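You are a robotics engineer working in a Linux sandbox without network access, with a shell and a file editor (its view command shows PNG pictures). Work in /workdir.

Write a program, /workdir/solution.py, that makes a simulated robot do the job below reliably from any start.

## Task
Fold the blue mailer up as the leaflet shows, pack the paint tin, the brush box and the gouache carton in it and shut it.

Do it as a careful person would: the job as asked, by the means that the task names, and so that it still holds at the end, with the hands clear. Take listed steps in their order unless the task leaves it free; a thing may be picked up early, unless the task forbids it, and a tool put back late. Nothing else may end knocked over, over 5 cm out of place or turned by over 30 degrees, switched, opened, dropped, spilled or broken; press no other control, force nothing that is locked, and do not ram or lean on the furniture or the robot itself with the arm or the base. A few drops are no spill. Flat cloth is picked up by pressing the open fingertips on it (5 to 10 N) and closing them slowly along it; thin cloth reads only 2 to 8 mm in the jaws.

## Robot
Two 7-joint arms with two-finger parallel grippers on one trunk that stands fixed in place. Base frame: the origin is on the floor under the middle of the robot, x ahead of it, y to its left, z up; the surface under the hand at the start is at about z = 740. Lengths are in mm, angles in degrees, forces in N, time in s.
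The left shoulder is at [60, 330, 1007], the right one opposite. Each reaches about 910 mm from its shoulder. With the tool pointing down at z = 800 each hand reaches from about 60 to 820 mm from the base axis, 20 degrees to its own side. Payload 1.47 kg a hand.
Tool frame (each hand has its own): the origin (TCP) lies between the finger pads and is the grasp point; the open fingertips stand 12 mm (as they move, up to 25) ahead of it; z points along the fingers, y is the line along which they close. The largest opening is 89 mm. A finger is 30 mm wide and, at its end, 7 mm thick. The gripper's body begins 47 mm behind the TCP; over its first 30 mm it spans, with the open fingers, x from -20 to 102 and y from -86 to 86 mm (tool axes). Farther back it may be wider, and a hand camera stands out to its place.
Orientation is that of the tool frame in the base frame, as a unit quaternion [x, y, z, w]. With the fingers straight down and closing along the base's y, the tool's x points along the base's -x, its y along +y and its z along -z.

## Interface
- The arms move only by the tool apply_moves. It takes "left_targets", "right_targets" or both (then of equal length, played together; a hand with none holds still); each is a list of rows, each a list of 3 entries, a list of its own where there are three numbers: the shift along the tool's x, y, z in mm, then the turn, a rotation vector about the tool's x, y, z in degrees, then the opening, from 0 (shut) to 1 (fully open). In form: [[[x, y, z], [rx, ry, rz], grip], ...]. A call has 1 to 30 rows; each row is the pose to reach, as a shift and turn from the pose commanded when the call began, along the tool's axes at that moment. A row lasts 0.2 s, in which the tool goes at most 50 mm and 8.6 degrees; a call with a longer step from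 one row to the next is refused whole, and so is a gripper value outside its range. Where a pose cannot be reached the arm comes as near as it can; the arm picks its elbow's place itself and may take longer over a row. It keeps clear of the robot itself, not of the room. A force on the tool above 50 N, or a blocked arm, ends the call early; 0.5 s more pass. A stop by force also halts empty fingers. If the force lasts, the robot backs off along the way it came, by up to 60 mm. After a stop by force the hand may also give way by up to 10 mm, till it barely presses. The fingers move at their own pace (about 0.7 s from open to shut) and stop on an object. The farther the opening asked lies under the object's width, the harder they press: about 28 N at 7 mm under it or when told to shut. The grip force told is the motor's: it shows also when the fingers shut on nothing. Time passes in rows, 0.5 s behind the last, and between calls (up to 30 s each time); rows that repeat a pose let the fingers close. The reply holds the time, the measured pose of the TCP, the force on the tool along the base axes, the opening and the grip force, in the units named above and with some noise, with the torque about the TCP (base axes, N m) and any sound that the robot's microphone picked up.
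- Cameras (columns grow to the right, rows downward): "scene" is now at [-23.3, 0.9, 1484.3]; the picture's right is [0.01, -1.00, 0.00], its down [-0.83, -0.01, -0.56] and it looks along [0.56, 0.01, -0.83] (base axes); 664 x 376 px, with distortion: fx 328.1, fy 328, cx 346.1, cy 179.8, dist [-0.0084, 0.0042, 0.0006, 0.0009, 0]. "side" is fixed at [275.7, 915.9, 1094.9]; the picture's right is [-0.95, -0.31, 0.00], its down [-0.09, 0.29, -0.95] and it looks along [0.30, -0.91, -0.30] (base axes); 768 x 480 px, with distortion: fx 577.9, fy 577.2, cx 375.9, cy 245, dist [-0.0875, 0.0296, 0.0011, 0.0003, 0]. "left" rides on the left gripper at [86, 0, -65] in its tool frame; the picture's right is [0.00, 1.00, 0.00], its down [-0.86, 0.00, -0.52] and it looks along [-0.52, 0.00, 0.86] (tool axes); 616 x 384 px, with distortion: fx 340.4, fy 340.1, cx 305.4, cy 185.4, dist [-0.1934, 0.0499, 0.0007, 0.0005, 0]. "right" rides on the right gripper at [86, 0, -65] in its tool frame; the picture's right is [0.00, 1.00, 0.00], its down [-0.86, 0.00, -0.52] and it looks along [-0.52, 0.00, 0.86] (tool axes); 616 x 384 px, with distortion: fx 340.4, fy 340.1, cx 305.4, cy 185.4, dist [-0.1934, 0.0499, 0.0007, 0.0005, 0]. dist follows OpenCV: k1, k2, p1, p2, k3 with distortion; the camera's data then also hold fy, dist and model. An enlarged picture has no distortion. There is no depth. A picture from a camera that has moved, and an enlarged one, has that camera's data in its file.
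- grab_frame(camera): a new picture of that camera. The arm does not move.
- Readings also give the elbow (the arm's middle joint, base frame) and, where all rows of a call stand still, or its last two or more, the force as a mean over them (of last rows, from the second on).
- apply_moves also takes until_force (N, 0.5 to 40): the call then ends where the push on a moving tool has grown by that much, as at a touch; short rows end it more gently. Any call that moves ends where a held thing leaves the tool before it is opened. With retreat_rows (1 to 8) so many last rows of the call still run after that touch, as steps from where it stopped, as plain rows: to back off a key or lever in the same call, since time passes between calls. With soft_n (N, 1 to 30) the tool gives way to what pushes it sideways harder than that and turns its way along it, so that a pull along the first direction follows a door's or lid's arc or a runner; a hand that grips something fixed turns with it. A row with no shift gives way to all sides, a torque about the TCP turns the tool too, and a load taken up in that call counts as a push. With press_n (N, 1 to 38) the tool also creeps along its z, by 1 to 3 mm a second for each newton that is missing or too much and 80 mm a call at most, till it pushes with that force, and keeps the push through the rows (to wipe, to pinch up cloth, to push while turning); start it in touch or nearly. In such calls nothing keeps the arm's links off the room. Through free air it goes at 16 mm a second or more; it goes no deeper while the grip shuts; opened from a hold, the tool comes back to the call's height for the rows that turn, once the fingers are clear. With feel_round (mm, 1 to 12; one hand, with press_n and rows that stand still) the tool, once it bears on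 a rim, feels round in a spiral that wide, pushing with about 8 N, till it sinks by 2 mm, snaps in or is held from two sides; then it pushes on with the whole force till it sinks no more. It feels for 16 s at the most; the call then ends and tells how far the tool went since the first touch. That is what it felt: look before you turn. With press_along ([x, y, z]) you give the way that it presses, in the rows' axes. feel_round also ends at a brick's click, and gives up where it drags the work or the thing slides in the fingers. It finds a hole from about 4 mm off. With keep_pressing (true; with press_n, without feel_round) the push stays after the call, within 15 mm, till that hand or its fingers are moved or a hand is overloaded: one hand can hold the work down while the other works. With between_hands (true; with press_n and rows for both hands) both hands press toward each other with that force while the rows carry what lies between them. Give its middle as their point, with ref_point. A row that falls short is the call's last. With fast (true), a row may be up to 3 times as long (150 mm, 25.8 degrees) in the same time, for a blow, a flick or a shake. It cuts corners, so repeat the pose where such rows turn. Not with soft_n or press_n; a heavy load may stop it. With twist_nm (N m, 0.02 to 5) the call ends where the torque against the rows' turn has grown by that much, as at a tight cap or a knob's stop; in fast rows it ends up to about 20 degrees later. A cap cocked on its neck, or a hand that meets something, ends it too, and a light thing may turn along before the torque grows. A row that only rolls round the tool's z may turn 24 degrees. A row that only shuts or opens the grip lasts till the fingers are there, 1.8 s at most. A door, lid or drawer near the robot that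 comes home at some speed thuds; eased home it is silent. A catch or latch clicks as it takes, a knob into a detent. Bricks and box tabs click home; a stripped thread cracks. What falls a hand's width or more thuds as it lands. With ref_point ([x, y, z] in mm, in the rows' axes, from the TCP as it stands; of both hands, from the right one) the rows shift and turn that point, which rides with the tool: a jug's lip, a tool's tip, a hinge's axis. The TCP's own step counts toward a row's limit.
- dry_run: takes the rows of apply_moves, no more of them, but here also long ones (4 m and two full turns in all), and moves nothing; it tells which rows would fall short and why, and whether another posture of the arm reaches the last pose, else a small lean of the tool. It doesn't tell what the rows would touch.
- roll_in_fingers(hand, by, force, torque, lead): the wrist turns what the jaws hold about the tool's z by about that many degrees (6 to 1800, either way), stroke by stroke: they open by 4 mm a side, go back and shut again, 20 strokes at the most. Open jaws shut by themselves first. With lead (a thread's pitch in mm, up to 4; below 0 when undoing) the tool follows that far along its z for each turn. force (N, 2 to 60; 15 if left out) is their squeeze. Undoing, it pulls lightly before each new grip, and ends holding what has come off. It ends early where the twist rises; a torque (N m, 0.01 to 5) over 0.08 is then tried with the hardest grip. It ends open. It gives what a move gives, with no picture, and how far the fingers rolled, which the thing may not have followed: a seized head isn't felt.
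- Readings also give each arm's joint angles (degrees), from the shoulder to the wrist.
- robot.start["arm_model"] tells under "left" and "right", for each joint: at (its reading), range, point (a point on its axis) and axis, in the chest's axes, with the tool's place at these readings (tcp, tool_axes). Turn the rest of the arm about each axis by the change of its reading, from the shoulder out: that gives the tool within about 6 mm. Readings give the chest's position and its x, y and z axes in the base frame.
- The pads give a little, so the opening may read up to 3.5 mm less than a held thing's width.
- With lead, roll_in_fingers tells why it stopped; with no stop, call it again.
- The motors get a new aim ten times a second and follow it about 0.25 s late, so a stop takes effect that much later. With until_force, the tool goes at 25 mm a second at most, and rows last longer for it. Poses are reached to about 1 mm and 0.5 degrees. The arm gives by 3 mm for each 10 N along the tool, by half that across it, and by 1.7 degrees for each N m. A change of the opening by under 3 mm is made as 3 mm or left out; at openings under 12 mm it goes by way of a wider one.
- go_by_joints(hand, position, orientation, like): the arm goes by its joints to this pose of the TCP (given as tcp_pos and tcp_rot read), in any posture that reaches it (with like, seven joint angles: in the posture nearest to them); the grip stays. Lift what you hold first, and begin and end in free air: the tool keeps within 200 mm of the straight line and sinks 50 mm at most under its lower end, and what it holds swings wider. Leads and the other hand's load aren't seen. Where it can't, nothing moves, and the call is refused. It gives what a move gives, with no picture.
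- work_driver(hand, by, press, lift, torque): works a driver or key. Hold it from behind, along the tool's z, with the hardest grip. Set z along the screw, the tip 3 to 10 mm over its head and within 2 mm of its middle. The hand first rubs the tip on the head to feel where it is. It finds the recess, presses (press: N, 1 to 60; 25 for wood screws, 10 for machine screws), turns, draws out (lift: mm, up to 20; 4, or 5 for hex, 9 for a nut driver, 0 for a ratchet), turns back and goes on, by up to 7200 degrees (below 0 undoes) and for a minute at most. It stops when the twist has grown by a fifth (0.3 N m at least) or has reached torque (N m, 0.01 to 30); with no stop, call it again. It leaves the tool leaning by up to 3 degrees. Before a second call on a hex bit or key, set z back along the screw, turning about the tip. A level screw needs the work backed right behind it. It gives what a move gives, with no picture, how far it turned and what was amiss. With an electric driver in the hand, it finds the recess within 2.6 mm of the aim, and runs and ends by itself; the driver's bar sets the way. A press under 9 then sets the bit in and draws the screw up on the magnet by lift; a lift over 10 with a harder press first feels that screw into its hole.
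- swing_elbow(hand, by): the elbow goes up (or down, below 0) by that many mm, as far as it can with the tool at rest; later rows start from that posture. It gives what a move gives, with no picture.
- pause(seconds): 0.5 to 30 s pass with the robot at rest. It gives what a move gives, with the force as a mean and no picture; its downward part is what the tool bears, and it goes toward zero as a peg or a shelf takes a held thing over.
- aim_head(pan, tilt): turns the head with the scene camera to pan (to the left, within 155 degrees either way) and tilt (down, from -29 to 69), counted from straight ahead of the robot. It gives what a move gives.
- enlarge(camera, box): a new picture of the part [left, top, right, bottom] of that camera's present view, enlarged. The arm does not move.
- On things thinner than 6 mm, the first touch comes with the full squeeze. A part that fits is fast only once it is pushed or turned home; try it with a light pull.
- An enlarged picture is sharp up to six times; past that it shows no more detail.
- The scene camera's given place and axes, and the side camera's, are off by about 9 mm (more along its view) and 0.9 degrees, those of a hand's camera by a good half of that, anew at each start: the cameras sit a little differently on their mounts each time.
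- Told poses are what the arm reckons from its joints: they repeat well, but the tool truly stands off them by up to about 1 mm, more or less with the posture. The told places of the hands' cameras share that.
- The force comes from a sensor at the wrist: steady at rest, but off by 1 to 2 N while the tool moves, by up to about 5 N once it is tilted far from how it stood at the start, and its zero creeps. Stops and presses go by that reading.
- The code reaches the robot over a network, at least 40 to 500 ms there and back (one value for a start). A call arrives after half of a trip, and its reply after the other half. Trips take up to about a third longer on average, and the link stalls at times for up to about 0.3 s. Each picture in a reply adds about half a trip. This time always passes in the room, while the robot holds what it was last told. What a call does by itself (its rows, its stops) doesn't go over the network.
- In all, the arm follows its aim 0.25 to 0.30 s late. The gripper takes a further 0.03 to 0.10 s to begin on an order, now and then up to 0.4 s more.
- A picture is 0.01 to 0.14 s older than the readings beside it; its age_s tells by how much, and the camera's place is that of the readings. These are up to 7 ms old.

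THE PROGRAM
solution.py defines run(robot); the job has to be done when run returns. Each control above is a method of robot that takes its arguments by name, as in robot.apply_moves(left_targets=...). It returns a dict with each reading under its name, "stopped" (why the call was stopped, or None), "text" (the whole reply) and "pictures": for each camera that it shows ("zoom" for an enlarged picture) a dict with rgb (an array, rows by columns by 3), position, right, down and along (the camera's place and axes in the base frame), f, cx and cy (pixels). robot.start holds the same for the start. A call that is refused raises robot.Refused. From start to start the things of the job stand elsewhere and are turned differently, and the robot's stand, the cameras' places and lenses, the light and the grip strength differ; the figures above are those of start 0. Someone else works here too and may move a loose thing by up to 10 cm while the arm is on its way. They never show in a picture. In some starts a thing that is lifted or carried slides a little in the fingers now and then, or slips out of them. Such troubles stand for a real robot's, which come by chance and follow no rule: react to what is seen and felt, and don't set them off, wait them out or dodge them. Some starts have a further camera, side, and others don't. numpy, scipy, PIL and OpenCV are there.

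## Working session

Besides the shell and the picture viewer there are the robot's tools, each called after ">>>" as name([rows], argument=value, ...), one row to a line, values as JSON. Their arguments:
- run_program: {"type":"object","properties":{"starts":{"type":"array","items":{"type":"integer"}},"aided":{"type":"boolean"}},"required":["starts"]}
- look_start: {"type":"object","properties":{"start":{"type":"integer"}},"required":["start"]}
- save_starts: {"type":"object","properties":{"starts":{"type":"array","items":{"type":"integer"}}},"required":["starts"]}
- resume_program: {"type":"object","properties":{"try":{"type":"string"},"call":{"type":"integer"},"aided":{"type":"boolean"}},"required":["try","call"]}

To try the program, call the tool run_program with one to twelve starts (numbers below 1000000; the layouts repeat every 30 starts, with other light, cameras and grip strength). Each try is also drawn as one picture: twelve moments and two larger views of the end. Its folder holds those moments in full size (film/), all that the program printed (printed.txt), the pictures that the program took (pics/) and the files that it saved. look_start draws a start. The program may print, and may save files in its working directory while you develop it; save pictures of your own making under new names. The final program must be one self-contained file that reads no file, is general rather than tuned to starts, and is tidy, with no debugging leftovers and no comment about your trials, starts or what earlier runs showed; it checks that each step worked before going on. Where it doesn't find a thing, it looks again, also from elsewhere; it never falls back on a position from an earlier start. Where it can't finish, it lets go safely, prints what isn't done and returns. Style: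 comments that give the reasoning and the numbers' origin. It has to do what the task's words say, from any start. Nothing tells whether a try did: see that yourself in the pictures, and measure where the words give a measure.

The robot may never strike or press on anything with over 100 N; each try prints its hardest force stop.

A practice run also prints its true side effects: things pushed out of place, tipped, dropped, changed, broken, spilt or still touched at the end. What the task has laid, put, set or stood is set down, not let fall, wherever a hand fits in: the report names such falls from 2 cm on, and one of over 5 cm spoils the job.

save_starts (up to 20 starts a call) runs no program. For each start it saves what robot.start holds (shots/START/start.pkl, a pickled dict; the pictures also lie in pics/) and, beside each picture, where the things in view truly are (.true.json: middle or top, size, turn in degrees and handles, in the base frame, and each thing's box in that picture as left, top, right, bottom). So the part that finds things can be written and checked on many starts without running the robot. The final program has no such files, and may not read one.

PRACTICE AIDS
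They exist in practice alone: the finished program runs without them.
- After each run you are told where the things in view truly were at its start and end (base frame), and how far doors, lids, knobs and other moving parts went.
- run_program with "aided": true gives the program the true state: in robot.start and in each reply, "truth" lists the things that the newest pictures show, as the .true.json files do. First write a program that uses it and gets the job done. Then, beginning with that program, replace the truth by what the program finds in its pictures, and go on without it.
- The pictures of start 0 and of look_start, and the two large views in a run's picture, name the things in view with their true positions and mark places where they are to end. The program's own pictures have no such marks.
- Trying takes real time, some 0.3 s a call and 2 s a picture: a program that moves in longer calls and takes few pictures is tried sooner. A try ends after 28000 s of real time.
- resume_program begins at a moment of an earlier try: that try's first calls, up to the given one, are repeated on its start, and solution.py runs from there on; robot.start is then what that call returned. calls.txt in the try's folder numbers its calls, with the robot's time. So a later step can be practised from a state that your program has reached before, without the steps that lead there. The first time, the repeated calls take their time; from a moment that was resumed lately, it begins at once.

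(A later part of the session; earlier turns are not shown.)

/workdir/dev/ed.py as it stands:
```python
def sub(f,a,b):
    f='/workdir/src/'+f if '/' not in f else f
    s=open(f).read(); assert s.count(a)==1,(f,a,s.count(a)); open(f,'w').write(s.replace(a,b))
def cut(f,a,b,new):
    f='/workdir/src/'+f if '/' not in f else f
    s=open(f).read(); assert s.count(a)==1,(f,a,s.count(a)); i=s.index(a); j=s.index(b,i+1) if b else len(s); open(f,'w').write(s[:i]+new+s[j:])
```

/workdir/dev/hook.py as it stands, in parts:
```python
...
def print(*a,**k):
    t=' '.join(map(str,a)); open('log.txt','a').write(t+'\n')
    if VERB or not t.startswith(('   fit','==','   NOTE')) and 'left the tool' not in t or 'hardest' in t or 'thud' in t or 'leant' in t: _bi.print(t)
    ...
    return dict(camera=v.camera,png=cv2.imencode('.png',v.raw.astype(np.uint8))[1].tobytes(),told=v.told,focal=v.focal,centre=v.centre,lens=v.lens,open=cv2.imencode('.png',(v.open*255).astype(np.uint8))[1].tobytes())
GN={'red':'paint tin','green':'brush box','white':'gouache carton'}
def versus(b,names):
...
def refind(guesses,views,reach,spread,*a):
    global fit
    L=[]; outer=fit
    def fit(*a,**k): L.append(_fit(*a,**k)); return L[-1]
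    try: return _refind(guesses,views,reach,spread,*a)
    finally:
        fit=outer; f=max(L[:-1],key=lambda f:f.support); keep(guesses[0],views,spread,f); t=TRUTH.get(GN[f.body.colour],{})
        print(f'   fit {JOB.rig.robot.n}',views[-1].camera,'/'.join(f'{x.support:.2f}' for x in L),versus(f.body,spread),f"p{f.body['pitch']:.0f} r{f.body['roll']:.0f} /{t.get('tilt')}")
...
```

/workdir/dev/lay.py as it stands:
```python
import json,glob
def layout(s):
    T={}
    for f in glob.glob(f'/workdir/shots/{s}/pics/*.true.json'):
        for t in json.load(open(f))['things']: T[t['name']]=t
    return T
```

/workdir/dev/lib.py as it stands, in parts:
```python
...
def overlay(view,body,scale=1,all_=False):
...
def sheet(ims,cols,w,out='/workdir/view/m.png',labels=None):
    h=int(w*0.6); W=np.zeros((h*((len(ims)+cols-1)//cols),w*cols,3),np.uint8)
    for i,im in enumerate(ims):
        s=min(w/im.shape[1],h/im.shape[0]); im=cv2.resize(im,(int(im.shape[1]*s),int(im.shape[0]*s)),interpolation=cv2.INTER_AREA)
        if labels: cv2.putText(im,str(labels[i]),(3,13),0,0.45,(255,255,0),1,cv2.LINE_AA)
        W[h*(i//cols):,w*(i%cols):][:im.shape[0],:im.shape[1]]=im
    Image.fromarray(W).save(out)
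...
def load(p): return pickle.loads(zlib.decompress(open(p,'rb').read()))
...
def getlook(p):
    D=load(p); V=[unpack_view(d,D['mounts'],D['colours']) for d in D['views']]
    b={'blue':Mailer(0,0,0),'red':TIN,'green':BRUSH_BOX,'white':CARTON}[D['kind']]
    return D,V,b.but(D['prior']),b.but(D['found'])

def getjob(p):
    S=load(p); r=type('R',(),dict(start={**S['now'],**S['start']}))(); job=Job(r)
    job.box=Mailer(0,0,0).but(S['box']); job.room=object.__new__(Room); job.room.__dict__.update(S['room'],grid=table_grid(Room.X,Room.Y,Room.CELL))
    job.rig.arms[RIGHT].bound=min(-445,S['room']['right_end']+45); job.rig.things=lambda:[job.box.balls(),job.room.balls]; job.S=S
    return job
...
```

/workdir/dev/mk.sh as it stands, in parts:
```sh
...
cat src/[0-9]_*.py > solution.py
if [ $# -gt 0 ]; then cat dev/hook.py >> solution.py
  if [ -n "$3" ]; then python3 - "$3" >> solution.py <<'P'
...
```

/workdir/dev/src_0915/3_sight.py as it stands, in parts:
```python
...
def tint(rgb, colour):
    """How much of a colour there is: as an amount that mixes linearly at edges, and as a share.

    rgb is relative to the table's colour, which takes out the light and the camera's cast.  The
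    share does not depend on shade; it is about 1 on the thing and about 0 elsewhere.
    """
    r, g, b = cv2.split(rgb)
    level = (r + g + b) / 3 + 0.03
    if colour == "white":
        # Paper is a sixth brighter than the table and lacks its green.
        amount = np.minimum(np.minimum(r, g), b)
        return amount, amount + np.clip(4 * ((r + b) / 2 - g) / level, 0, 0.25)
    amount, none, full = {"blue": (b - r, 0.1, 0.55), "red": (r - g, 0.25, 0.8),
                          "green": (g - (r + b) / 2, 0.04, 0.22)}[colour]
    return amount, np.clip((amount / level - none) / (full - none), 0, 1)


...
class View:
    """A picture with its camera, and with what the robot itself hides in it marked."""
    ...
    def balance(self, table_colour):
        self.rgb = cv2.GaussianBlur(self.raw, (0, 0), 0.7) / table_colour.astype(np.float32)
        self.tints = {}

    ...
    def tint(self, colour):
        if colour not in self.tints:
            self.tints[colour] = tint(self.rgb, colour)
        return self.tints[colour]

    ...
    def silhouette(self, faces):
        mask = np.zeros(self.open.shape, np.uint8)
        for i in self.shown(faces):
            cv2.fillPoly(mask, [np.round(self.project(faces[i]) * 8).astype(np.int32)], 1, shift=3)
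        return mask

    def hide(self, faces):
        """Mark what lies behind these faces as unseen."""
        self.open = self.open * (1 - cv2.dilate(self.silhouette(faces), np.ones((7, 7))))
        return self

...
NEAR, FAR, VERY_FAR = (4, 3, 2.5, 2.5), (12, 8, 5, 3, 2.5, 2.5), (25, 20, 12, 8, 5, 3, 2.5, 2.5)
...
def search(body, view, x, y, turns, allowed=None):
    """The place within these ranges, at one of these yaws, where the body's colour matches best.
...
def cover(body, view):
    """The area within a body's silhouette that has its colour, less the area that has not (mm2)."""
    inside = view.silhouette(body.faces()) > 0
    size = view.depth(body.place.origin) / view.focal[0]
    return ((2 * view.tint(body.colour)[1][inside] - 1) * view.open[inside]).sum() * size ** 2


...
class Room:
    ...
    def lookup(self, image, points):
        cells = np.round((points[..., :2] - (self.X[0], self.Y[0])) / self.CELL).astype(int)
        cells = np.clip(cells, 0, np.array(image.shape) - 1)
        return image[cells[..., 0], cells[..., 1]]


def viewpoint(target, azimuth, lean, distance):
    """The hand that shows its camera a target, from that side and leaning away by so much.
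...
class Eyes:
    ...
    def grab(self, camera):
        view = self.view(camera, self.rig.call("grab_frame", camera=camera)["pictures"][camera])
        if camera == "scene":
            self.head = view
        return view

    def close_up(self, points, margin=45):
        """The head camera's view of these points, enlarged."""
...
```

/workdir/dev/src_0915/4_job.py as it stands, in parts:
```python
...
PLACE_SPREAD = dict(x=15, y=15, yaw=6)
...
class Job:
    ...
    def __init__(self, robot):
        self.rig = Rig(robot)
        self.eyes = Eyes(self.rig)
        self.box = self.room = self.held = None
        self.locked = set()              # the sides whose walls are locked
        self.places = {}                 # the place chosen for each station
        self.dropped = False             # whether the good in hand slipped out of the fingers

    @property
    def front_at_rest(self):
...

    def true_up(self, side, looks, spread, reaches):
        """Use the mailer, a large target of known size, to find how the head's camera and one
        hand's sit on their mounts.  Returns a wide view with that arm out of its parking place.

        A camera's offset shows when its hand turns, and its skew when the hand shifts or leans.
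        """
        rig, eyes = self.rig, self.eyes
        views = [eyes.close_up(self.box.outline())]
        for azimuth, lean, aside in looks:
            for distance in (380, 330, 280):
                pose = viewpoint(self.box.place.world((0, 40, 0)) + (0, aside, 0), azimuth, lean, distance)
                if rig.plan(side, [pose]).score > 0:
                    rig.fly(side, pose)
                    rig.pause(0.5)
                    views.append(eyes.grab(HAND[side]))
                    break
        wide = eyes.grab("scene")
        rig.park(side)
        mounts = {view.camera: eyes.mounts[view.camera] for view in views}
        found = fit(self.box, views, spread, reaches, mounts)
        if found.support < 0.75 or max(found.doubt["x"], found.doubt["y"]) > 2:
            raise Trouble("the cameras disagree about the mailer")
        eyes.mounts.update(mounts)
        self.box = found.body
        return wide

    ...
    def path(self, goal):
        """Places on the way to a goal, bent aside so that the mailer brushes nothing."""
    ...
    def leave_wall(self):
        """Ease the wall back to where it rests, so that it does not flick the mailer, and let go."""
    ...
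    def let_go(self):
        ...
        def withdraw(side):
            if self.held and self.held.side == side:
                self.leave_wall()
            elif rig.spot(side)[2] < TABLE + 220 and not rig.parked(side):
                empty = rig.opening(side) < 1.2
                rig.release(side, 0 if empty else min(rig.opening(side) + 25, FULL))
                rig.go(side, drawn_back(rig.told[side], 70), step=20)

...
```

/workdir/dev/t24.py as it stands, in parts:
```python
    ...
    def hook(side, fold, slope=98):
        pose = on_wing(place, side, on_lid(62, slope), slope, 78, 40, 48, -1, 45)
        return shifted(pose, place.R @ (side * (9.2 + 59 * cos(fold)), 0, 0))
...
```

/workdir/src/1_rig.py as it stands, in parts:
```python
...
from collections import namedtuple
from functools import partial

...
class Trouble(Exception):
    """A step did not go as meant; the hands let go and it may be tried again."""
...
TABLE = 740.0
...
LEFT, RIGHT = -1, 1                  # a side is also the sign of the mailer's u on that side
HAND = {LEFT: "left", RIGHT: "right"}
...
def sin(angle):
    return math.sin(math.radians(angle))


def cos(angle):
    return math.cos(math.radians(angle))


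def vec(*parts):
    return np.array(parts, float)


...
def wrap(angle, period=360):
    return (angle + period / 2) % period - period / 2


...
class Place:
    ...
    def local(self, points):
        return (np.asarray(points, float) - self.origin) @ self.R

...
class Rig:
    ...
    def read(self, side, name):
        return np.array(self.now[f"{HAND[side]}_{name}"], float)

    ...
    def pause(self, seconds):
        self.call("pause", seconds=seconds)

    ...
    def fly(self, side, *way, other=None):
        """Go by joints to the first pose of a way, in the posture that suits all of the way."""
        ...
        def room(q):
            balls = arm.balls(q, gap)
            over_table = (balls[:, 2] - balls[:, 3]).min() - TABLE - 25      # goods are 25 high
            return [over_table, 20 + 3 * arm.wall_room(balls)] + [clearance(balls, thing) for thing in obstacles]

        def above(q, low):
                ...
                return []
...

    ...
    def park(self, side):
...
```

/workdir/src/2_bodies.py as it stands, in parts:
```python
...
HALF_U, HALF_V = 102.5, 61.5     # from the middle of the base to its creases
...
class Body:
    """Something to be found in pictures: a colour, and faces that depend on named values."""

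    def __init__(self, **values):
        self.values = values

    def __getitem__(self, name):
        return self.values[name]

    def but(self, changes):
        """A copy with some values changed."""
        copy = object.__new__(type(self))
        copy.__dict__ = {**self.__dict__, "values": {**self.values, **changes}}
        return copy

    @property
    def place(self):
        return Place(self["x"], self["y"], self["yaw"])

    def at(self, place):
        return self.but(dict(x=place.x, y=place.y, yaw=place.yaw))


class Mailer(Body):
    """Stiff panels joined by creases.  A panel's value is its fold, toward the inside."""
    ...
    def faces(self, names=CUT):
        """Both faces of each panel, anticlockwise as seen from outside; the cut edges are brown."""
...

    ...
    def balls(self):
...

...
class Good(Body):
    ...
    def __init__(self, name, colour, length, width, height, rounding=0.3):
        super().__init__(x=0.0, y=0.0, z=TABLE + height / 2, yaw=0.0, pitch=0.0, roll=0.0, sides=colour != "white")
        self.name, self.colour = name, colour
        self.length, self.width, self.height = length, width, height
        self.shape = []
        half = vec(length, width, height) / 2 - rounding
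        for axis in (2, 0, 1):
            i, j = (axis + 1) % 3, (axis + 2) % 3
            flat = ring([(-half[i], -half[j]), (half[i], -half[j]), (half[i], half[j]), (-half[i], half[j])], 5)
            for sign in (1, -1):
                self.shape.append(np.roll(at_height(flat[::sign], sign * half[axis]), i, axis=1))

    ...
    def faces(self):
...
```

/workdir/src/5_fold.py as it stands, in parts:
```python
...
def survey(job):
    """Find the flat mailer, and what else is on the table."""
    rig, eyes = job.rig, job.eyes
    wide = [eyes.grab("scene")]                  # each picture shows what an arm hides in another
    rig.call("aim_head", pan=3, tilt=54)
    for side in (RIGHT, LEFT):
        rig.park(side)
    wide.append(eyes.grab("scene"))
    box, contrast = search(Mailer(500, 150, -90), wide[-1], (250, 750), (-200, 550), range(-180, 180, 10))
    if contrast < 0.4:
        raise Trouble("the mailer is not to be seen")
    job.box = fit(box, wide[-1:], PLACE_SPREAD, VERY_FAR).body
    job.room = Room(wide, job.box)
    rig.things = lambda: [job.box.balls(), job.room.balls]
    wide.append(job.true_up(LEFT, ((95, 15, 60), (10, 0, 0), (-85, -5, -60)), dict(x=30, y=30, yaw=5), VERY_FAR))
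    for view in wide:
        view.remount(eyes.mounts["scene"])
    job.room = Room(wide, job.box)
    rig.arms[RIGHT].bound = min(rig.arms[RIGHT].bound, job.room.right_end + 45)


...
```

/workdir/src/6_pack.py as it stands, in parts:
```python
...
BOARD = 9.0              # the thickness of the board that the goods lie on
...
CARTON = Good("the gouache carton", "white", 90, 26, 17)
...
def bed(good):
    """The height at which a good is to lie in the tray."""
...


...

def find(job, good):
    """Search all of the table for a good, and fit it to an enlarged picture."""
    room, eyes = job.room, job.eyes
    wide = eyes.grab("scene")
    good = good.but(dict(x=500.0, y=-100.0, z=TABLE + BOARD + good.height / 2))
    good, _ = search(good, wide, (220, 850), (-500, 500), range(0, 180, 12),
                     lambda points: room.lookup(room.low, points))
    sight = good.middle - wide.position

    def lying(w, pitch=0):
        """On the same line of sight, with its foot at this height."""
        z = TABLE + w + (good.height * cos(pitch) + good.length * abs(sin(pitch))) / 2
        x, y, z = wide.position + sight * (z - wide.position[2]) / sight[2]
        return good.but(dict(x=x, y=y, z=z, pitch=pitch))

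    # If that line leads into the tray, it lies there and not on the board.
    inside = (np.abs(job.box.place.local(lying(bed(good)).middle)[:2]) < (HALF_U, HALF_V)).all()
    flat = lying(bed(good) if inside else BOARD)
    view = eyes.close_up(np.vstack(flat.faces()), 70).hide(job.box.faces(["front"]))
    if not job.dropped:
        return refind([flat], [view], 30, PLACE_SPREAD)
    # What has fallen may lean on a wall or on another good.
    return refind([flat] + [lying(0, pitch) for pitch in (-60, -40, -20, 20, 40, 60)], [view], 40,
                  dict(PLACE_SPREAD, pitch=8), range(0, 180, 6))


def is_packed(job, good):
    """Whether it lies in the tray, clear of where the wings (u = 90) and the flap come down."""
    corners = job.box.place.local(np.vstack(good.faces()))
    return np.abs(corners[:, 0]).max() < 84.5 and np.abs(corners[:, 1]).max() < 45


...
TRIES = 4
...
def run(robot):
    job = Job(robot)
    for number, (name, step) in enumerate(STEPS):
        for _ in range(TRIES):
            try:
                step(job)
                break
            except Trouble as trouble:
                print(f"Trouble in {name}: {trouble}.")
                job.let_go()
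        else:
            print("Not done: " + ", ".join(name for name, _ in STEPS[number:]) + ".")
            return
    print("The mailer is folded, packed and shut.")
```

View /workdir/view/m.png

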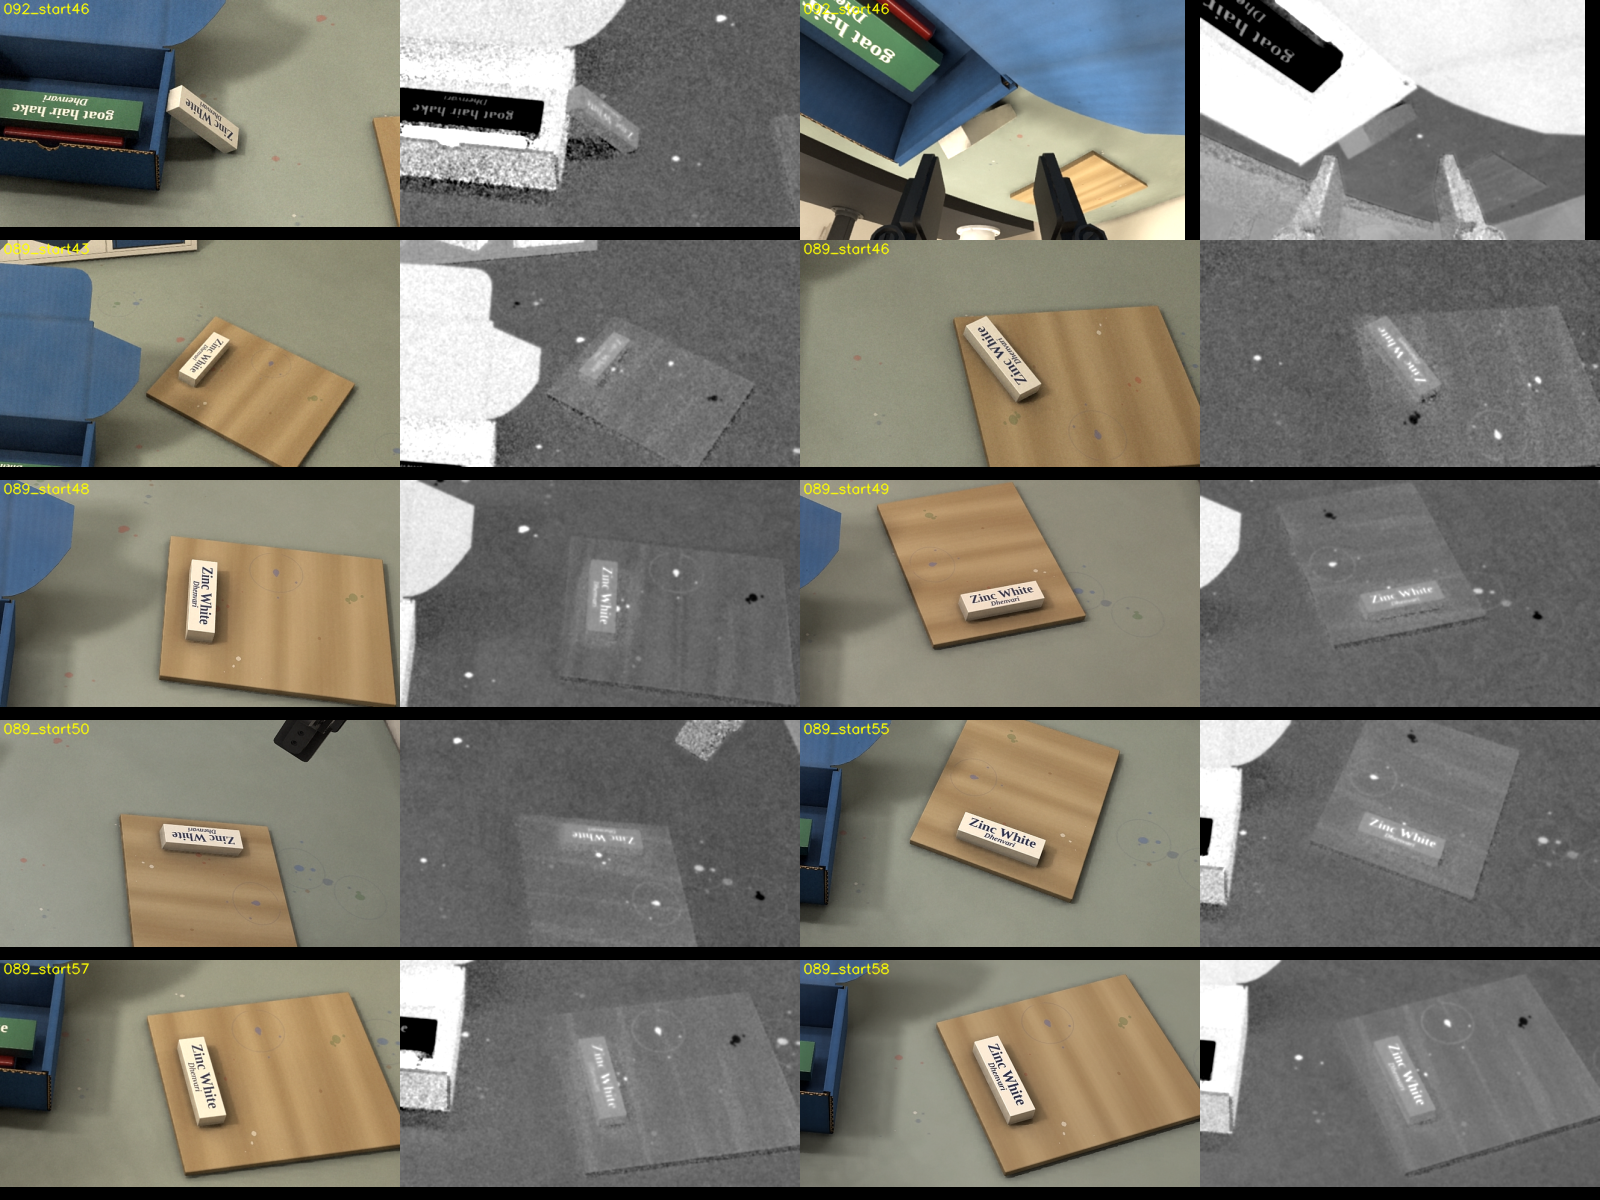

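```bash
cd /workdir; export OMP_NUM_THREADS=1; cp -r src dev/src_1040; cat > dev/t32.py <<'E'
exec(open('/workdir/dev/lib.py').read())
P=['runs/092_start46/look_312.pkl','runs/092_start46/look_316.pkl']
for d in sorted(glob.glob('runs/089_*'))+sorted(glob.glob('runs/088_*')):
    for p in sorted(glob.glob(d+'/look_*.pkl'))[::-1]:
        D=load(p)
        if D['kind']=='white' : P.append(p)
for p in P[:40]:
    D,V,pr,f=getlook(p); v=V[-1]
    t=D['truth']['gouache carton']
    if t['tilt']>5: f=f.but(dict(x=t['centre'][0],y=t['centre'][1],z=t['centre'][2],yaw=t['yaw'],pitch=-49))
    r,g,b=cv2.split(cv2.GaussianBlur(v.rgb,(0,0),1)); level=(r+g+b)/3+0.03
    h=((r+b)/2-g)/level; k=(b-r)/level
    m=cv2.erode(v.silhouette(f.but(dict(sides=True)).faces()),np.ones((5,5)))>0
    o=(cv2.dilate(m.astype(np.uint8),np.ones((25,25)))-cv2.dilate(m.astype(np.uint8),np.ones((11,11))))>0
    print(p[5:],v.camera,round(f['z']),'h',np.percentile(h[m],[10,40,90])*100,np.percentile(h[o],[10,50,90])*100,'k',np.percentile(k[m],[10,40,90])*100,np.percentile(k[o],[10,50,90])*100)
E
python3 dev/t32.py
```

```text
092_start46/look_312.pkl scene 779 h [0.9 2.9 5.4] [-1.6 -0.2  9.6] k [-11.3  -9.3  -2.5] [-9.5 -1.2 69.3]
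092_start46/look_316.pkl right 779 h [1.4 2.1 4.8] [-0.4  0.2 12.4] k [-11.   -8.9  -3. ] [-2.4  1.1 81.7]
089_start43/look_270.pkl scene 784 h [3.4 4.6 7.2] [-24.5   2.8  12.4] k [-4.2 -2.8  3.6] [-26.1  13.3  75.7]
089_start43/look_257.pkl right 754 h [2.4 3.7 7.7] [-0.6  1.   1.8] k [-17.7  -7.4   5.5] [-50.1 -43.2 -40.1]
089_start43/look_255.pkl right 755 h [3.4 3.8 8.3] [-0.1  1.   1.9] k [-8.7 -7.1  8.1] [-48.7 -43.1 -38.6]
089_start43/look_251.pkl scene 758 h [2.7 4.5 6.5] [0.7 1.5 2.3] k [-19.9  -4.1   2. ] [-44.  -41.  -37.5]
089_start46/look_297.pkl scene 784 h [2.3 4.  7. ] [-25.5  -4.2  11.7] k [-6.7 -5.4  2.7] [-14.6  12.4  72.9]
089_start46/look_284.pkl right 755 h [3.2 4.4 8.3] [-0.2  1.7  2.2] k [-14.4  -5.4   5.7] [-51.8 -41.6 -39.6]
089_start46/look_282.pkl right 755 h [4.2 4.4 8.9] [0.4 1.6 2.1] k [-7.  -4.9  9.2] [-48.5 -42.  -38.9]
089_start46/look_278.pkl scene 758 h [2.5 3.8 7.3] [0.2 1.4 2.3] k [-15.4  -7.    3.9] [-46.2 -43.  -37.4]
089_start46/look_267.pkl right 755 h [3.1 4.4 8.3] [-0.3  1.6  2.2] k [-15.1  -6.3   5.1] [-57.8 -41.2 -38.9]
089_start46/look_265.pkl right 756 h [4.3 4.6 8.9] [0.1 1.7 2.3] k [-7.1 -5.8  8.6] [-53.4 -41.1 -39. ]
089_start46/look_261.pkl scene 758 h [2.8 3.9 7.1] [0.5 1.4 2.3] k [-16.4  -7.9   2.3] [-46.7 -43.5 -40.7]
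089_start48/look_288.pkl scene 784 h [2.6 3.7 7. ] [-26.1  -6.7  11.6] k [-5.6 -4.3  8.8] [-3.9 13.1 67.6]
089_start48/look_275.pkl right 755 h [1.6 3.2 7. ] [-0.1  1.   1.9] k [-18.   -8.8   4.3] [-47.7 -41.1 -38.1]
089_start48/look_273.pkl right 756 h [1.9 4.1 7.6] [-0.   0.9  1.9] k [-9.5 -2.9  7.7] [-48.3 -41.5 -37.8]
089_start48/look_269.pkl scene 758 h [2.1 3.7 7.5] [0.2 1.  1.8] k [-21.9  -6.    8. ] [-43.7 -42.1 -37.7]
089_start49/look_288.pkl scene 784 h [3.5 4.  7.3] [-23.3  -7.1  13.3] k [-3.2 -1.4  6.5] [-0.9 13.2 72.3]
089_start49/look_275.pkl right 754 h [2.5 3.2 6.7] [0.3 1.1 1.8] k [-12.8  -8.3   0.7] [-48.8 -45.  -40.8]
089_start49/look_273.pkl right 755 h [0.4 2.5 6.6] [0.6 1.2 1.8] k [-9.9 -4.6  1.6] [-45.9 -43.9 -40.6]
089_start49/look_269.pkl scene 758 h [1.9 3.9 7.2] [1.1 1.7 2.3] k [-20.7  -5.6   4.7] [-43.9 -42.1 -39. ]
089_start50/look_302.pkl scene 784 h [2.4 3.6 6.8] [-24.9   2.1  11.3] k [-7.6 -5.7  3.2] [-23.6  11.7  72. ]
089_start50/look_289.pkl right 755 h [3.3 3.9 8.4] [0.7 1.7 2.7] k [-11.   -6.9   7.4] [-47.4 -40.7 -37.1]
089_start50/look_287.pkl right 755 h [3.5 3.9 8.3] [1.  1.8 2.7] k [-8.4 -6.6  7.7] [-43.5 -40.4 -37.5]
089_start50/look_283.pkl scene 758 h [2.3 3.4 6.6] [0.6 1.2 1.8] k [-26.6  -9.    2. ] [-44.  -41.5 -34.3]
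089_start55/look_281.pkl scene 784 h [3.7 4.4 8. ] [-24.5  -1.5  11.8] k [-6.2 -4.   6.1] [-11.8  13.6  74.2]
089_start55/look_268.pkl right 755 h [2.9 3.8 6.9] [-0.   1.3  2.4] k [-12.7  -7.9   1.4] [-48.3 -43.4 -39.3]
089_start55/look_266.pkl right 756 h [3.3 3.8 7.1] [0.2 1.4 2.4] k [-9.1 -7.5  2.6] [-45.6 -43.4 -39.8]
089_start55/look_262.pkl scene 758 h [2.7 4.2 8.2] [1.4 2.  2.5] k [-17.4  -6.7   6.8] [-44.  -42.  -39.5]
089_start57/look_277.pkl scene 784 h [3.6 4.5 6.7] [-25.2  -3.6  12.1] k [-5.3 -4.2  2.6] [-19.2  13.8  73.6]
089_start57/look_264.pkl right 755 h [3.2 4.  8.4] [0.4 1.6 2.6] k [-14.3  -4.9   5.4] [-54.7 -43.  -38.9]
089_start57/look_262.pkl right 756 h [3.6 4.  8.4] [0.6 1.7 2.6] k [-6.3 -3.4  8.2] [-49.5 -43.7 -39. ]
089_start57/look_258.pkl scene 758 h [3.2 4.4 7.1] [1.  1.8 2.6] k [-13.3  -4.9   3.6] [-43.6 -41.8 -38.1]
089_start58/look_317.pkl scene 784 h [3.4 4.3 7.8] [-25.6  -8.4  12. ] k [-6.3 -4.5  5.2] [-0.8 13.8 75.4]
089_start58/look_304.pkl right 754 h [2.9 3.9 8.3] [0.1 1.5 2.2] k [-14.5  -7.    6.7] [-50.3 -41.8 -39. ]
089_start58/look_302.pkl right 755 h [3.7 3.9 8.5] [0.6 1.5 2.1] k [-8.4 -6.6  8.9] [-45.1 -42.  -39. ]
089_start58/look_298.pkl scene 758 h [3.1 4.3 8.1] [1.2 1.8 2.4] k [-14.6  -6.7   5.7] [-43.6 -42.  -38.3]
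089_start59/look_291.pkl scene 784 h [3.4 4.4 7.3] [-25.   -5.8  12. ] k [-5.6 -4.2  3.7] [-15.6  12.3  74.2]
089_start59/look_278.pkl right 755 h [2.6 3.8 7.4] [-0.3  1.6  2.2] k [-17.3  -8.6   0.9] [-56.3 -43.  -39. ]
089_start59/look_276.pkl right 756 h [3.8 4.2 8. ] [-0.1  1.6  2.2] k [-8.7 -7.1  4.4] [-55.5 -44.2 -40.1]
```

```bash
cd /workdir; export OMP_NUM_THREADS=1; python3 - <<'E'
exec(open('dev/ed.py').read())
sub('src/3_sight.py','''    if colour == "white":
        # Paper is a sixth brighter than the table and lacks its green.
        amount = np.minimum(np.minimum(r, g), b)
        return amount, amount + np.clip(4 * ((r + b) / 2 - g) / level, 0, 0.25)
''','''    if colour in ("white", "paper"):
        # Paper has 3 % less green than the table; where it is lit, it is a sixth brighter too.
        amount, hue = np.minimum(np.minimum(r, g), b), ((r + b) / 2 - g) / level
        if colour == "white":
            return amount, amount + np.clip(4 * hue, 0, 0.25)
        pale = np.clip((0.32 - np.abs(b - r) / level) / 0.14, 0, 1)        # unlike the wood and the card
        share = pale * np.clip(cv2.GaussianBlur(hue * pale, (0, 0), 1) / 0.025, 0, 1)
        return share, share
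''')
sub('src/2_bodies.py','''        self.name, self.colour = name, colour
''','''        self.name, self.top_colour = name, colour
''')
sub('src/2_bodies.py','''    @property
    def middle(self):''','''    @property
    def colour(self):
        return "paper" if self["sides"] and self.top_colour == "white" else self.top_colour

    @property
    def middle(self):''')
sub('dev/hook.py',"'white':'gouache carton'}","'white':'gouache carton','paper':'gouache carton'}")
sub('dev/lib.py',"'white':CARTON}","'white':CARTON,'paper':CARTON}")
E
cat > dev/t33.py <<'E'
exec(open('/workdir/dev/lib.py').read())
ims=[]
_f=fit
for n in (312,323,334):
    D,V,pr,f=getlook(f'runs/092_start46/look_{n}.pkl'); v=V[-1]; t=D['truth']['gouache carton']
    sight=pr.middle-v.position
    def lying(w,pitch):
        z=TABLE+w+(pr.height*cos(pitch)+pr.length*abs(sin(pitch)))/2
        x,y,z=v.position+sight*(z-v.position[2])/sight[2]; return pr.but(dict(x=x,y=y,z=z,pitch=pitch))
    L=[]
    def fit(*a,**k): L.append(_f(*a,**k)); return L[-1]
    t0=time.time()
    g=refind([pr]+[lying(0,p) for p in (-60,-40,-20,20,40,60)],V,40,dict(PLACE_SPREAD,pitch=8),range(0,180,6))
    print(n,time.time()-t0,g.middle-t['centre'],wrap(g['yaw']-t['yaw'],180),g['pitch'])
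    for x in L: print('  ',x.body.colour,f"{x.support:.2f} c{cover(x.body,v):.0f} p{x.body['pitch']:.0f}",x.body.middle-t['centre'],round(wrap(x.body['yaw']-t['yaw'],180)))
    ims+=[overlay(v,g,2,True),np.dstack([(v.tint('paper')[1]*255).astype(np.uint8)]*3)]
sheet(ims[:2],2,700)
E
python3 dev/t33.py
```

```text
312 1.9008738994598389 [ 4.1  2.2 -3.6] -2.1043682606692187 -47.014143179483895
   paper 0.70 c1666 p2 [ 18.    4.3 -21.5] -37
   white 0.52 c2323 p1 [ 16.1   2.6 -21.5] -37
   paper 0.65 c1261 p-62 [11.1  8.1  4.2] 44
   white 0.48 c1474 p-57 [ 8.7 17.1  4.2] 0
   paper 0.91 c1756 p-47 [ 4.1  2.2 -3.6] -2
   white 0.54 c958 p-39 [19.3 25.8 -3.6] -85
   paper 0.55 c1575 p-20 [ 13.1   3.4 -15.6] -25
   white 0.58 c1859 p-20 [ 18.3   9.9 -15.6] -47
   paper 0.66 c1650 p16 [ 13.5   4.7 -15.6] -42
   white 0.56 c1963 p19 [ 18.9   6.6 -15.6] -41
   paper 0.34 c860 p36 [20.1 14.4 -3.6] -40
   white 0.26 c976 p39 [20.  26.2 -3.6] -39
   paper 0.10 c115 p59 [21.3 25.3  4.2] -37
   white 0.37 c337 p58 [ 9.  25.1  4.2] -38
   paper 0.95 c1770 p-48 [ 4.2  2.2 -3.6] -1
323 2.1774585247039795 [ 3.9  2.1 -3.6] -2.847284247801994 -46.639385219162044
   paper 0.62 c1632 p1 [ 17.5   3.8 -21.5] -37
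   white 0.54 c2314 p1 [ 16.2   2.7 -21.5] -37
   paper 0.68 c1646 p-56 [1.8 4.4 4.2] 14
   white 0.44 c1440 p-57 [ 9.2 17.4  4.2] 0
   paper 0.86 c1724 p-47 [ 3.9  2.1 -3.6] -3
   white 0.54 c955 p-39 [19.3 25.8 -3.6] -85
   paper 0.57 c1553 p-20 [ 12.6   2.9 -15.6] -25
   white 0.54 c1890 p-19 [ 17.8   9.3 -15.6] -47
   paper 0.73 c1708 p14 [ 15.4   6.1 -15.6] -43
   white 0.58 c1873 p21 [ 20.    7.8 -15.6] -43
   paper 0.38 c900 p36 [20.2 13.1 -3.6] -40
   white 0.30 c976 p39 [19.9 26.2 -3.6] -39
   paper 0.10 c104 p59 [24.1 21.3  4.2] -38
   white 0.45 c293 p59 [ 9.7 23.9  4.2] -37
   paper 0.89 c1760 p-48 [ 4.1  2.2 -3.6] -1
334 2.0338127613067627 [ 4.   2.1 -3.6] -2.758606248546428 -46.72131511736326
   paper 0.64 c1666 p4 [ 18.6   4.8 -21.5] -38
   white 0.56 c2337 p0 [ 16.    2.3 -21.5] -36
   paper 0.62 c1612 p-57 [2.6 4.7 4.2] 15
   white 0.44 c1481 p-57 [ 8.4 16.9  4.2] -1
   paper 0.88 c1746 p-47 [ 4.   2.1 -3.6] -3
   white 0.54 c962 p-39 [19.3 25.8 -3.6] -85
   paper 0.59 c1565 p-20 [ 13.1   2.8 -15.6] -25
   white 0.54 c1890 p-19 [ 18.    9.6 -15.6] -47
   paper 0.68 c1658 p15 [ 17.2   7.2 -15.6] -43
   white 0.58 c2036 p17 [ 18.1   5.6 -15.6] -40
   paper 0.36 c913 p38 [19.2  9.9 -3.6] -40
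   white 0.28 c980 p39 [19.8 26.  -3.6] -38
   paper 0.10 c160 p60 [19.4 24.4  4.2] -37
   white 0.34 c324 p58 [10.3 22.3  4.2] -38
   paper 0.95 c1784 p-48 [ 4.4  2.2 -3.6] -1
```

View /workdir/view/m.png

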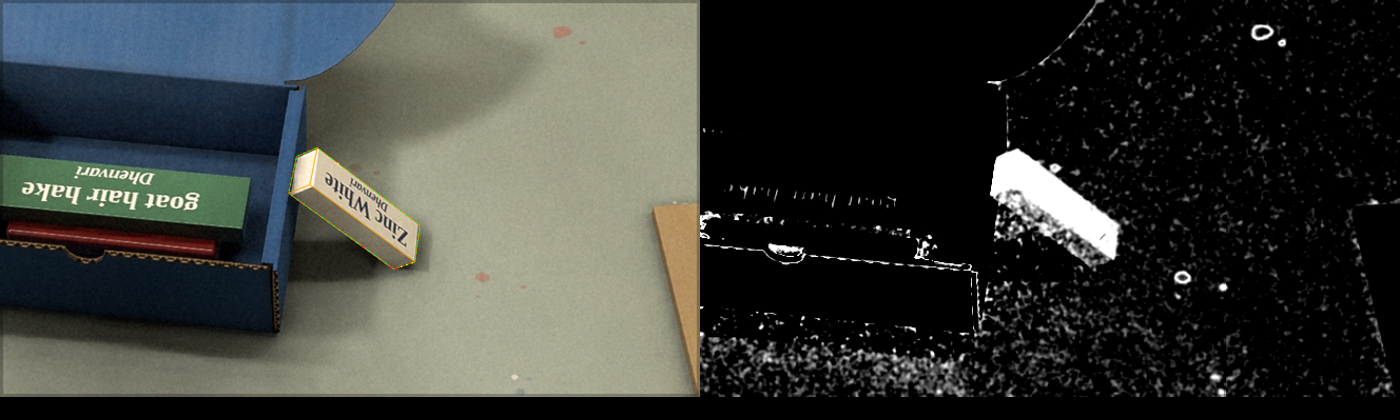

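```bash
cd /workdir; export OMP_NUM_THREADS=1; cat > dev/t34.py <<'E'
exec(open('/workdir/dev/lib.py').read())
_f=fit
E={}
for p in sorted(glob.glob('runs/08[5-9]_*/look_*.pkl')):
    D=load(p)
    if D['kind']!='white' or 'pitch' not in D['prior']: 
        if D['kind']!='white': continue
    D,V,pr,f=getlook(p); t=D['truth']['gouache carton']
    L=[]
    def fit(*a,**k): L.append(_f(*a,**k)); return L[-1]
    try: g=refind([pr],V,8 if len(V)>1 else 30,D['spread'])
    except Trouble as e: print(p,e); continue
    e=np.r_[g.middle-t['centre'],wrap(g['yaw']-t['yaw'],180)]; e0=np.r_[f.middle-t['centre'],wrap(f['yaw']-t['yaw'],180)]
    key=(V[-1].camera,len(V),g.colour,f['z']>770); E.setdefault(key,[]).append(np.r_[e,e0])
    if np.abs(e-e0).max()>2: print(p[5:],key,[round(x.support,2) for x in L],e,e0)
for k,v in E.items(): v=np.array(v); print(k,len(v),v.mean(0),np.abs(v).max(0))
E
python3 dev/t34.py
```

```text
089_start43/look_255.pkl ('right', 1, 'paper', np.False_) [np.float64(1.0), np.float64(1.0), np.float64(0.89)] [-0.4 -1.7 -0.2 -0.2] [-0.4 -1.8 -2.3 -0.3]
089_start46/look_282.pkl ('right', 1, 'paper', np.False_) [np.float64(1.0), np.float64(1.0), np.float64(0.89)] [-0.7  1.1  0.9  0.4] [-0.9  1.  -1.6  0.4]
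089_start55/look_266.pkl ('right', 1, 'paper', np.False_) [np.float64(1.0), np.float64(1.0), np.float64(0.89)] [-0.6  0.1  1.   0.3] [-0.7  0.1 -1.2  0.2]
('scene', 1, 'white', False) 9 [0.5 3.1 0.5 0.  0.5 3.  0.5 0.2] [2.9 5.2 0.5 1.2 2.9 5.2 0.5 0.6]
('right', 1, 'paper', np.False_) 4 [-0.5 -0.4  0.2  0.3 -0.6 -0.5 -1.7  0.2] [0.7 1.7 1.  0.6 0.9 1.8 2.3 0.6]
('right', 2, 'paper', np.False_) 4 [-0.7 -0.7 -2.   0.3 -0.7 -0.6 -2.2  0.3] [1.2 2.1 3.1 0.7 1.2 1.8 2.8 0.7]
('scene', 1, 'white', np.True_) 9 [ 0.3 -0.4  0.5  0.1  0.3 -0.4  0.5  0.1] [1.6 1.2 0.5 0.5 1.6 1.2 0.5 0.5]
('right', 1, 'white', np.False_) 6 [-0.2  0.3 -1.4  0.2 -0.2  0.2 -1.5  0.2] [2.2 1.4 2.  0.4 2.5 1.8 2.3 0.5]
('right', 2, 'white', np.False_) 6 [-0.4  0.2 -2.1  0.2 -0.5  0.2 -2.2  0.2] [2.5 1.7 2.7 0.4 2.5 2.1 2.7 0.4]
('scene', 1, 'paper', False) 1 [2.1 2.7 0.5 0.1 1.6 2.9 0.5 0.2] [2.1 2.7 0.5 0.1 1.6 2.9 0.5 0.2]
```

```bash
cd /workdir; ls runs/092_start46/pics | tail -12; cat runs/092_start46/pics/*scene.json | head -c 900; echo; grep -n "grab_frame" runs/092_start46/calls.txt | tail -5
```

```text
368_zoom.json
368_zoom.png
372_right.json
372_right.png
377_zoom.json
377_zoom.png
378_scene.json
378_scene.png
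379_zoom.json
379_zoom.png
383_right.json
383_right.png
{"position": [-21.4, 4.3, 1486.6], "right": [0.0535, -0.9986, 0.0], "down": [-0.8074, -0.0433, -0.5884], "along": [0.5875, 0.0315, -0.8086], "f": 279.8, "cx": 346.1, "cy": 179.8, "fy": 279.8, "dist": [-0.0084, 0.0042, 0.0006, 0.0009, 0], "model": "radial", "age_s": 0.043}{"position": [-21.6, 4.3, 1486.6], "right": [0.0534, -0.9986, 0.0], "down": [-0.8074, -0.0432, -0.5884], "along": [0.5876, 0.0314, -0.8085], "f": 279.8, "cx": 346.1, "cy": 179.8, "fy": 279.8, "dist": [-0.0084, 0.0042, 0.0006, 0.0009, 0], "model": "radial", "age_s": 0.051}{"position": [-21.4, 4.3, 1486.6], "right": [0.0535, -0.9986, 0.0], "down": [-0.8074, -0.0433, -0.5884], "along": [0.5875, 0.0315, -0.8086], "f": 279.8, "cx": 346.1, "cy": 179.8, "fy": 279.8, "dist": [-0.0084, 0.0042, 0.0006, 0.0009, 0], "model": "radial", "age_s": 0.03}{"position": [-21.4, 4.3, 1486.6], "right": [0.0535, -0.9986, 0.0], "down": [-0.8074,
316:316 654.5 s grab_frame
322:322 662.6 s grab_frame
327:327 672.8 s grab_frame
333:333 680.8 s grab_frame
338:338 690.1 s grab_frame
```

```bash
cd /workdir; export OMP_NUM_THREADS=1; cat > dev/t35.py <<'E'
exec(open('/workdir/dev/lib.py').read())
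import os
def wides(d):
    P=sorted(glob.glob(d+'/pics/*_scene.json')); return P
def mk(job,p):
    J=json.load(open(p)); J['rgb']=np.array(Image.open(p[:-5]+'.png').convert('RGB'))
    v=View('scene',J,job.S['mounts']['scene'],np.vstack([job.rig.balls(s) for s in HAND])); v.balance(job.S['colours']['scene']); return v
for d,st,k in [(d,'state_11.pkl',-2) for d in sorted(glob.glob('runs/08[7-9]_*'))]+[('runs/092_start46','state_5.pkl',-1)]:
    if not os.path.exists(f'{d}/{st}') or not os.path.exists(f'{d}/state_15.pkl') and k==-2: continue
    job=getjob(f'{d}/{st}'); room=job.room; out=d[5:]
    for kk in (k,-1):
      v=mk(job,wides(d)[kk])
      for s in (False,True):
        g=CARTON.but(dict(x=500.,y=-100.,z=TABLE+BOARD+8.5,sides=s))
        a,c=search(g,v,(220,850),(-500,500),range(0,180,12),lambda P:room.lookup(room.low,P))
        b,c2=search(g,v,(220,850),(-500,500),range(0,180,12),lambda P:room.lookup(room.low,P)*(np.hypot(P[...,0]-a['x'],P[...,1]-a['y'])>70))
        out+=f" | {a['x']:.0f},{a['y']:.0f} {c:.2f} {c2:.2f}"
    print(out,flush=True)
E
python3 dev/t35.py
```

```text
089_start43 | 668,-104 0.66 0.32 | 672,-104 0.76 0.34 | 478,146 0.85 0.22 | 484,144 0.78 0.37
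089_start46 | 430,-210 0.55 0.29 | 436,-210 0.76 0.37 | 480,150 0.75 0.21 | 486,148 0.79 0.36
089_start48 | 570,-150 0.64 0.31 | 572,-150 0.73 0.38 | 482,144 0.80 0.27 | 488,144 0.76 0.38
089_start49 | 562,-202 0.60 0.38 | 564,-202 0.77 0.45 | 480,144 0.84 0.21 | 486,144 0.79 0.47
089_start50 | 466,-326 0.50 0.29 | 472,-326 0.72 0.40 | 480,148 0.72 0.23 | 486,146 0.74 0.39
089_start55 | 474,-138 0.61 0.33 | 478,-138 0.78 0.42 | 480,146 0.83 0.25 | 486,146 0.79 0.44
089_start57 | 428,-106 0.70 0.33 | 434,-106 0.82 0.44 | 482,142 0.82 0.28 | 488,142 0.81 0.44
089_start58 | 452,-120 0.65 0.32 | 458,-120 0.79 0.44 | 480,148 0.82 0.24 | 484,146 0.79 0.45
089_start59 | 572,-86 0.62 0.34 | 578,-86 0.78 0.45 | 482,146 0.82 0.28 | 488,144 0.82 0.49
092_start46 | 468,8 0.37 0.29 | 472,4 0.65 0.39 | 468,8 0.37 0.29 | 472,4 0.65 0.39
```

```bash
cd /workdir; export OMP_NUM_THREADS=1; python3 - <<'E'
exec(open('dev/ed.py').read())
sub('src/4_job.py','''        self.dropped = False             # whether the good in hand slipped out of the fingers
''','''        self.dropped = False             # whether the good in hand slipped out of the fingers
        self.failures = 0                # of the present step
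''')
sub('src/4_job.py','''    def true_up(self, side,''','''    def lookouts(self):
        """Wide views of the table, for as long as more are asked for: the head's, and the right
        hand's from above.  After two failures the head's comes last, since it may have misled."""
        order = [None, (450, -200), (470, 100), (650, -100)]
        for target in order if self.failures < 2 else order[1:] + order[:1]:
            if target:
                self.rig.fly(RIGHT, viewpoint(vec(*target, TABLE), -135, 0, 400))
                self.rig.pause(0.5)
            view = self.eyes.grab("right" if target else "scene")
            self.rig.park(RIGHT)
            yield view

    def true_up(self, side,''')
sub('src/4_job.py','''            if self.held and self.held.side == side:
                self.leave_wall()''','''            if self.held and self.held.side == side and side in rig.holds:
                self.leave_wall()''')
sub('src/5_fold.py','''    box, contrast = search(Mailer(500, 150, -90), wide[-1], (250, 750), (-200, 550), range(-180, 180, 10))
    if contrast < 0.4:
        raise Trouble("the mailer is not to be seen")
    job.box = fit(box, wide[-1:], PLACE_SPREAD, VERY_FAR).body
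''','''    for view in job.lookouts():
        box, contrast = search(Mailer(500, 150, -90), view, (250, 750), (-200, 550), range(-180, 180, 10))
        if contrast > 0.4:
            break
    else:
        raise Trouble("the mailer is not to be seen")
    job.box = fit(box, [view], PLACE_SPREAD, VERY_FAR).body
''')
cut('src/6_pack.py','def find(job, good):','def is_packed','''def sight(job, good, wide):
    """Search a wide view for a good, and fit it there or in an enlarged picture."""
    room = job.room
    good = good.but(dict(x=500.0, y=-100.0, z=TABLE + BOARD + good.height / 2, sides=good["sides"] or job.dropped))
    good, _ = search(good, wide, (220, 850), (-500, 500), range(0, 180, 12),
                     lambda points: room.lookup(room.low, points))
    line = good.middle - wide.position

    def lying(w, pitch=0):
        """On the same line of sight, with its foot at this height."""
        z = TABLE + w + (good.height * cos(pitch) + good.length * abs(sin(pitch))) / 2
        x, y, z = wide.position + line * (z - wide.position[2]) / line[2]
        return good.but(dict(x=x, y=y, z=z, pitch=pitch))

    # If that line leads into the tray, it lies there and not on the board.
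    inside = (np.abs(job.box.place.local(lying(bed(good)).middle)[:2]) < (HALF_U, HALF_V)).all()
    flat = lying(bed(good) if inside else BOARD)
    view = job.eyes.close_up(np.vstack(flat.faces()), 70) if wide.camera == "scene" else wide
    view.hide(job.box.faces(["front"]))
    if not job.dropped:
        return refind([flat], [view], 30, PLACE_SPREAD)
    # What has fallen may lean on a wall or on another good.
    return refind([flat] + [lying(0, pitch) for pitch in (-60, -40, -20, 20, 40, 60)], [view], 40,
                  dict(PLACE_SPREAD, pitch=8), range(0, 180, 6))


def find(job, good):
    for wide in job.lookouts():
        with suppress(Trouble):
            return sight(job, good, wide)
    raise Trouble(f"{good.name} is not to be seen")


''')
sub('src/1_rig.py','from functools import partial','from contextlib import suppress\nfrom functools import partial')
sub('src/6_pack.py','''        for _ in range(TRIES):
            try:''','''        for job.failures in range(TRIES):
            try:''')
E
cat dev/ed.py; grep -n "def is_packed" -B6 src/6_pack.py
```

```text
def sub(f,a,b):
    f='/workdir/src/'+f if '/' not in f else f
    s=open(f).read(); assert s.count(a)==1,(f,a,s.count(a)); open(f,'w').write(s.replace(a,b))
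def cut(f,a,b,new):
    f='/workdir/src/'+f if '/' not in f else f
    s=open(f).read(); assert s.count(a)==1,(f,a,s.count(a)); i=s.index(a); j=s.index(b,i+1) if b else len(s); open(f,'w').write(s[:i]+new+s[j:])
106-    for wide in job.lookouts():
107-        with suppress(Trouble):
108-            return sight(job, good, wide)
109-    raise Trouble(f"{good.name} is not to be seen")
110-
111-
112:def is_packed(job, good):
```

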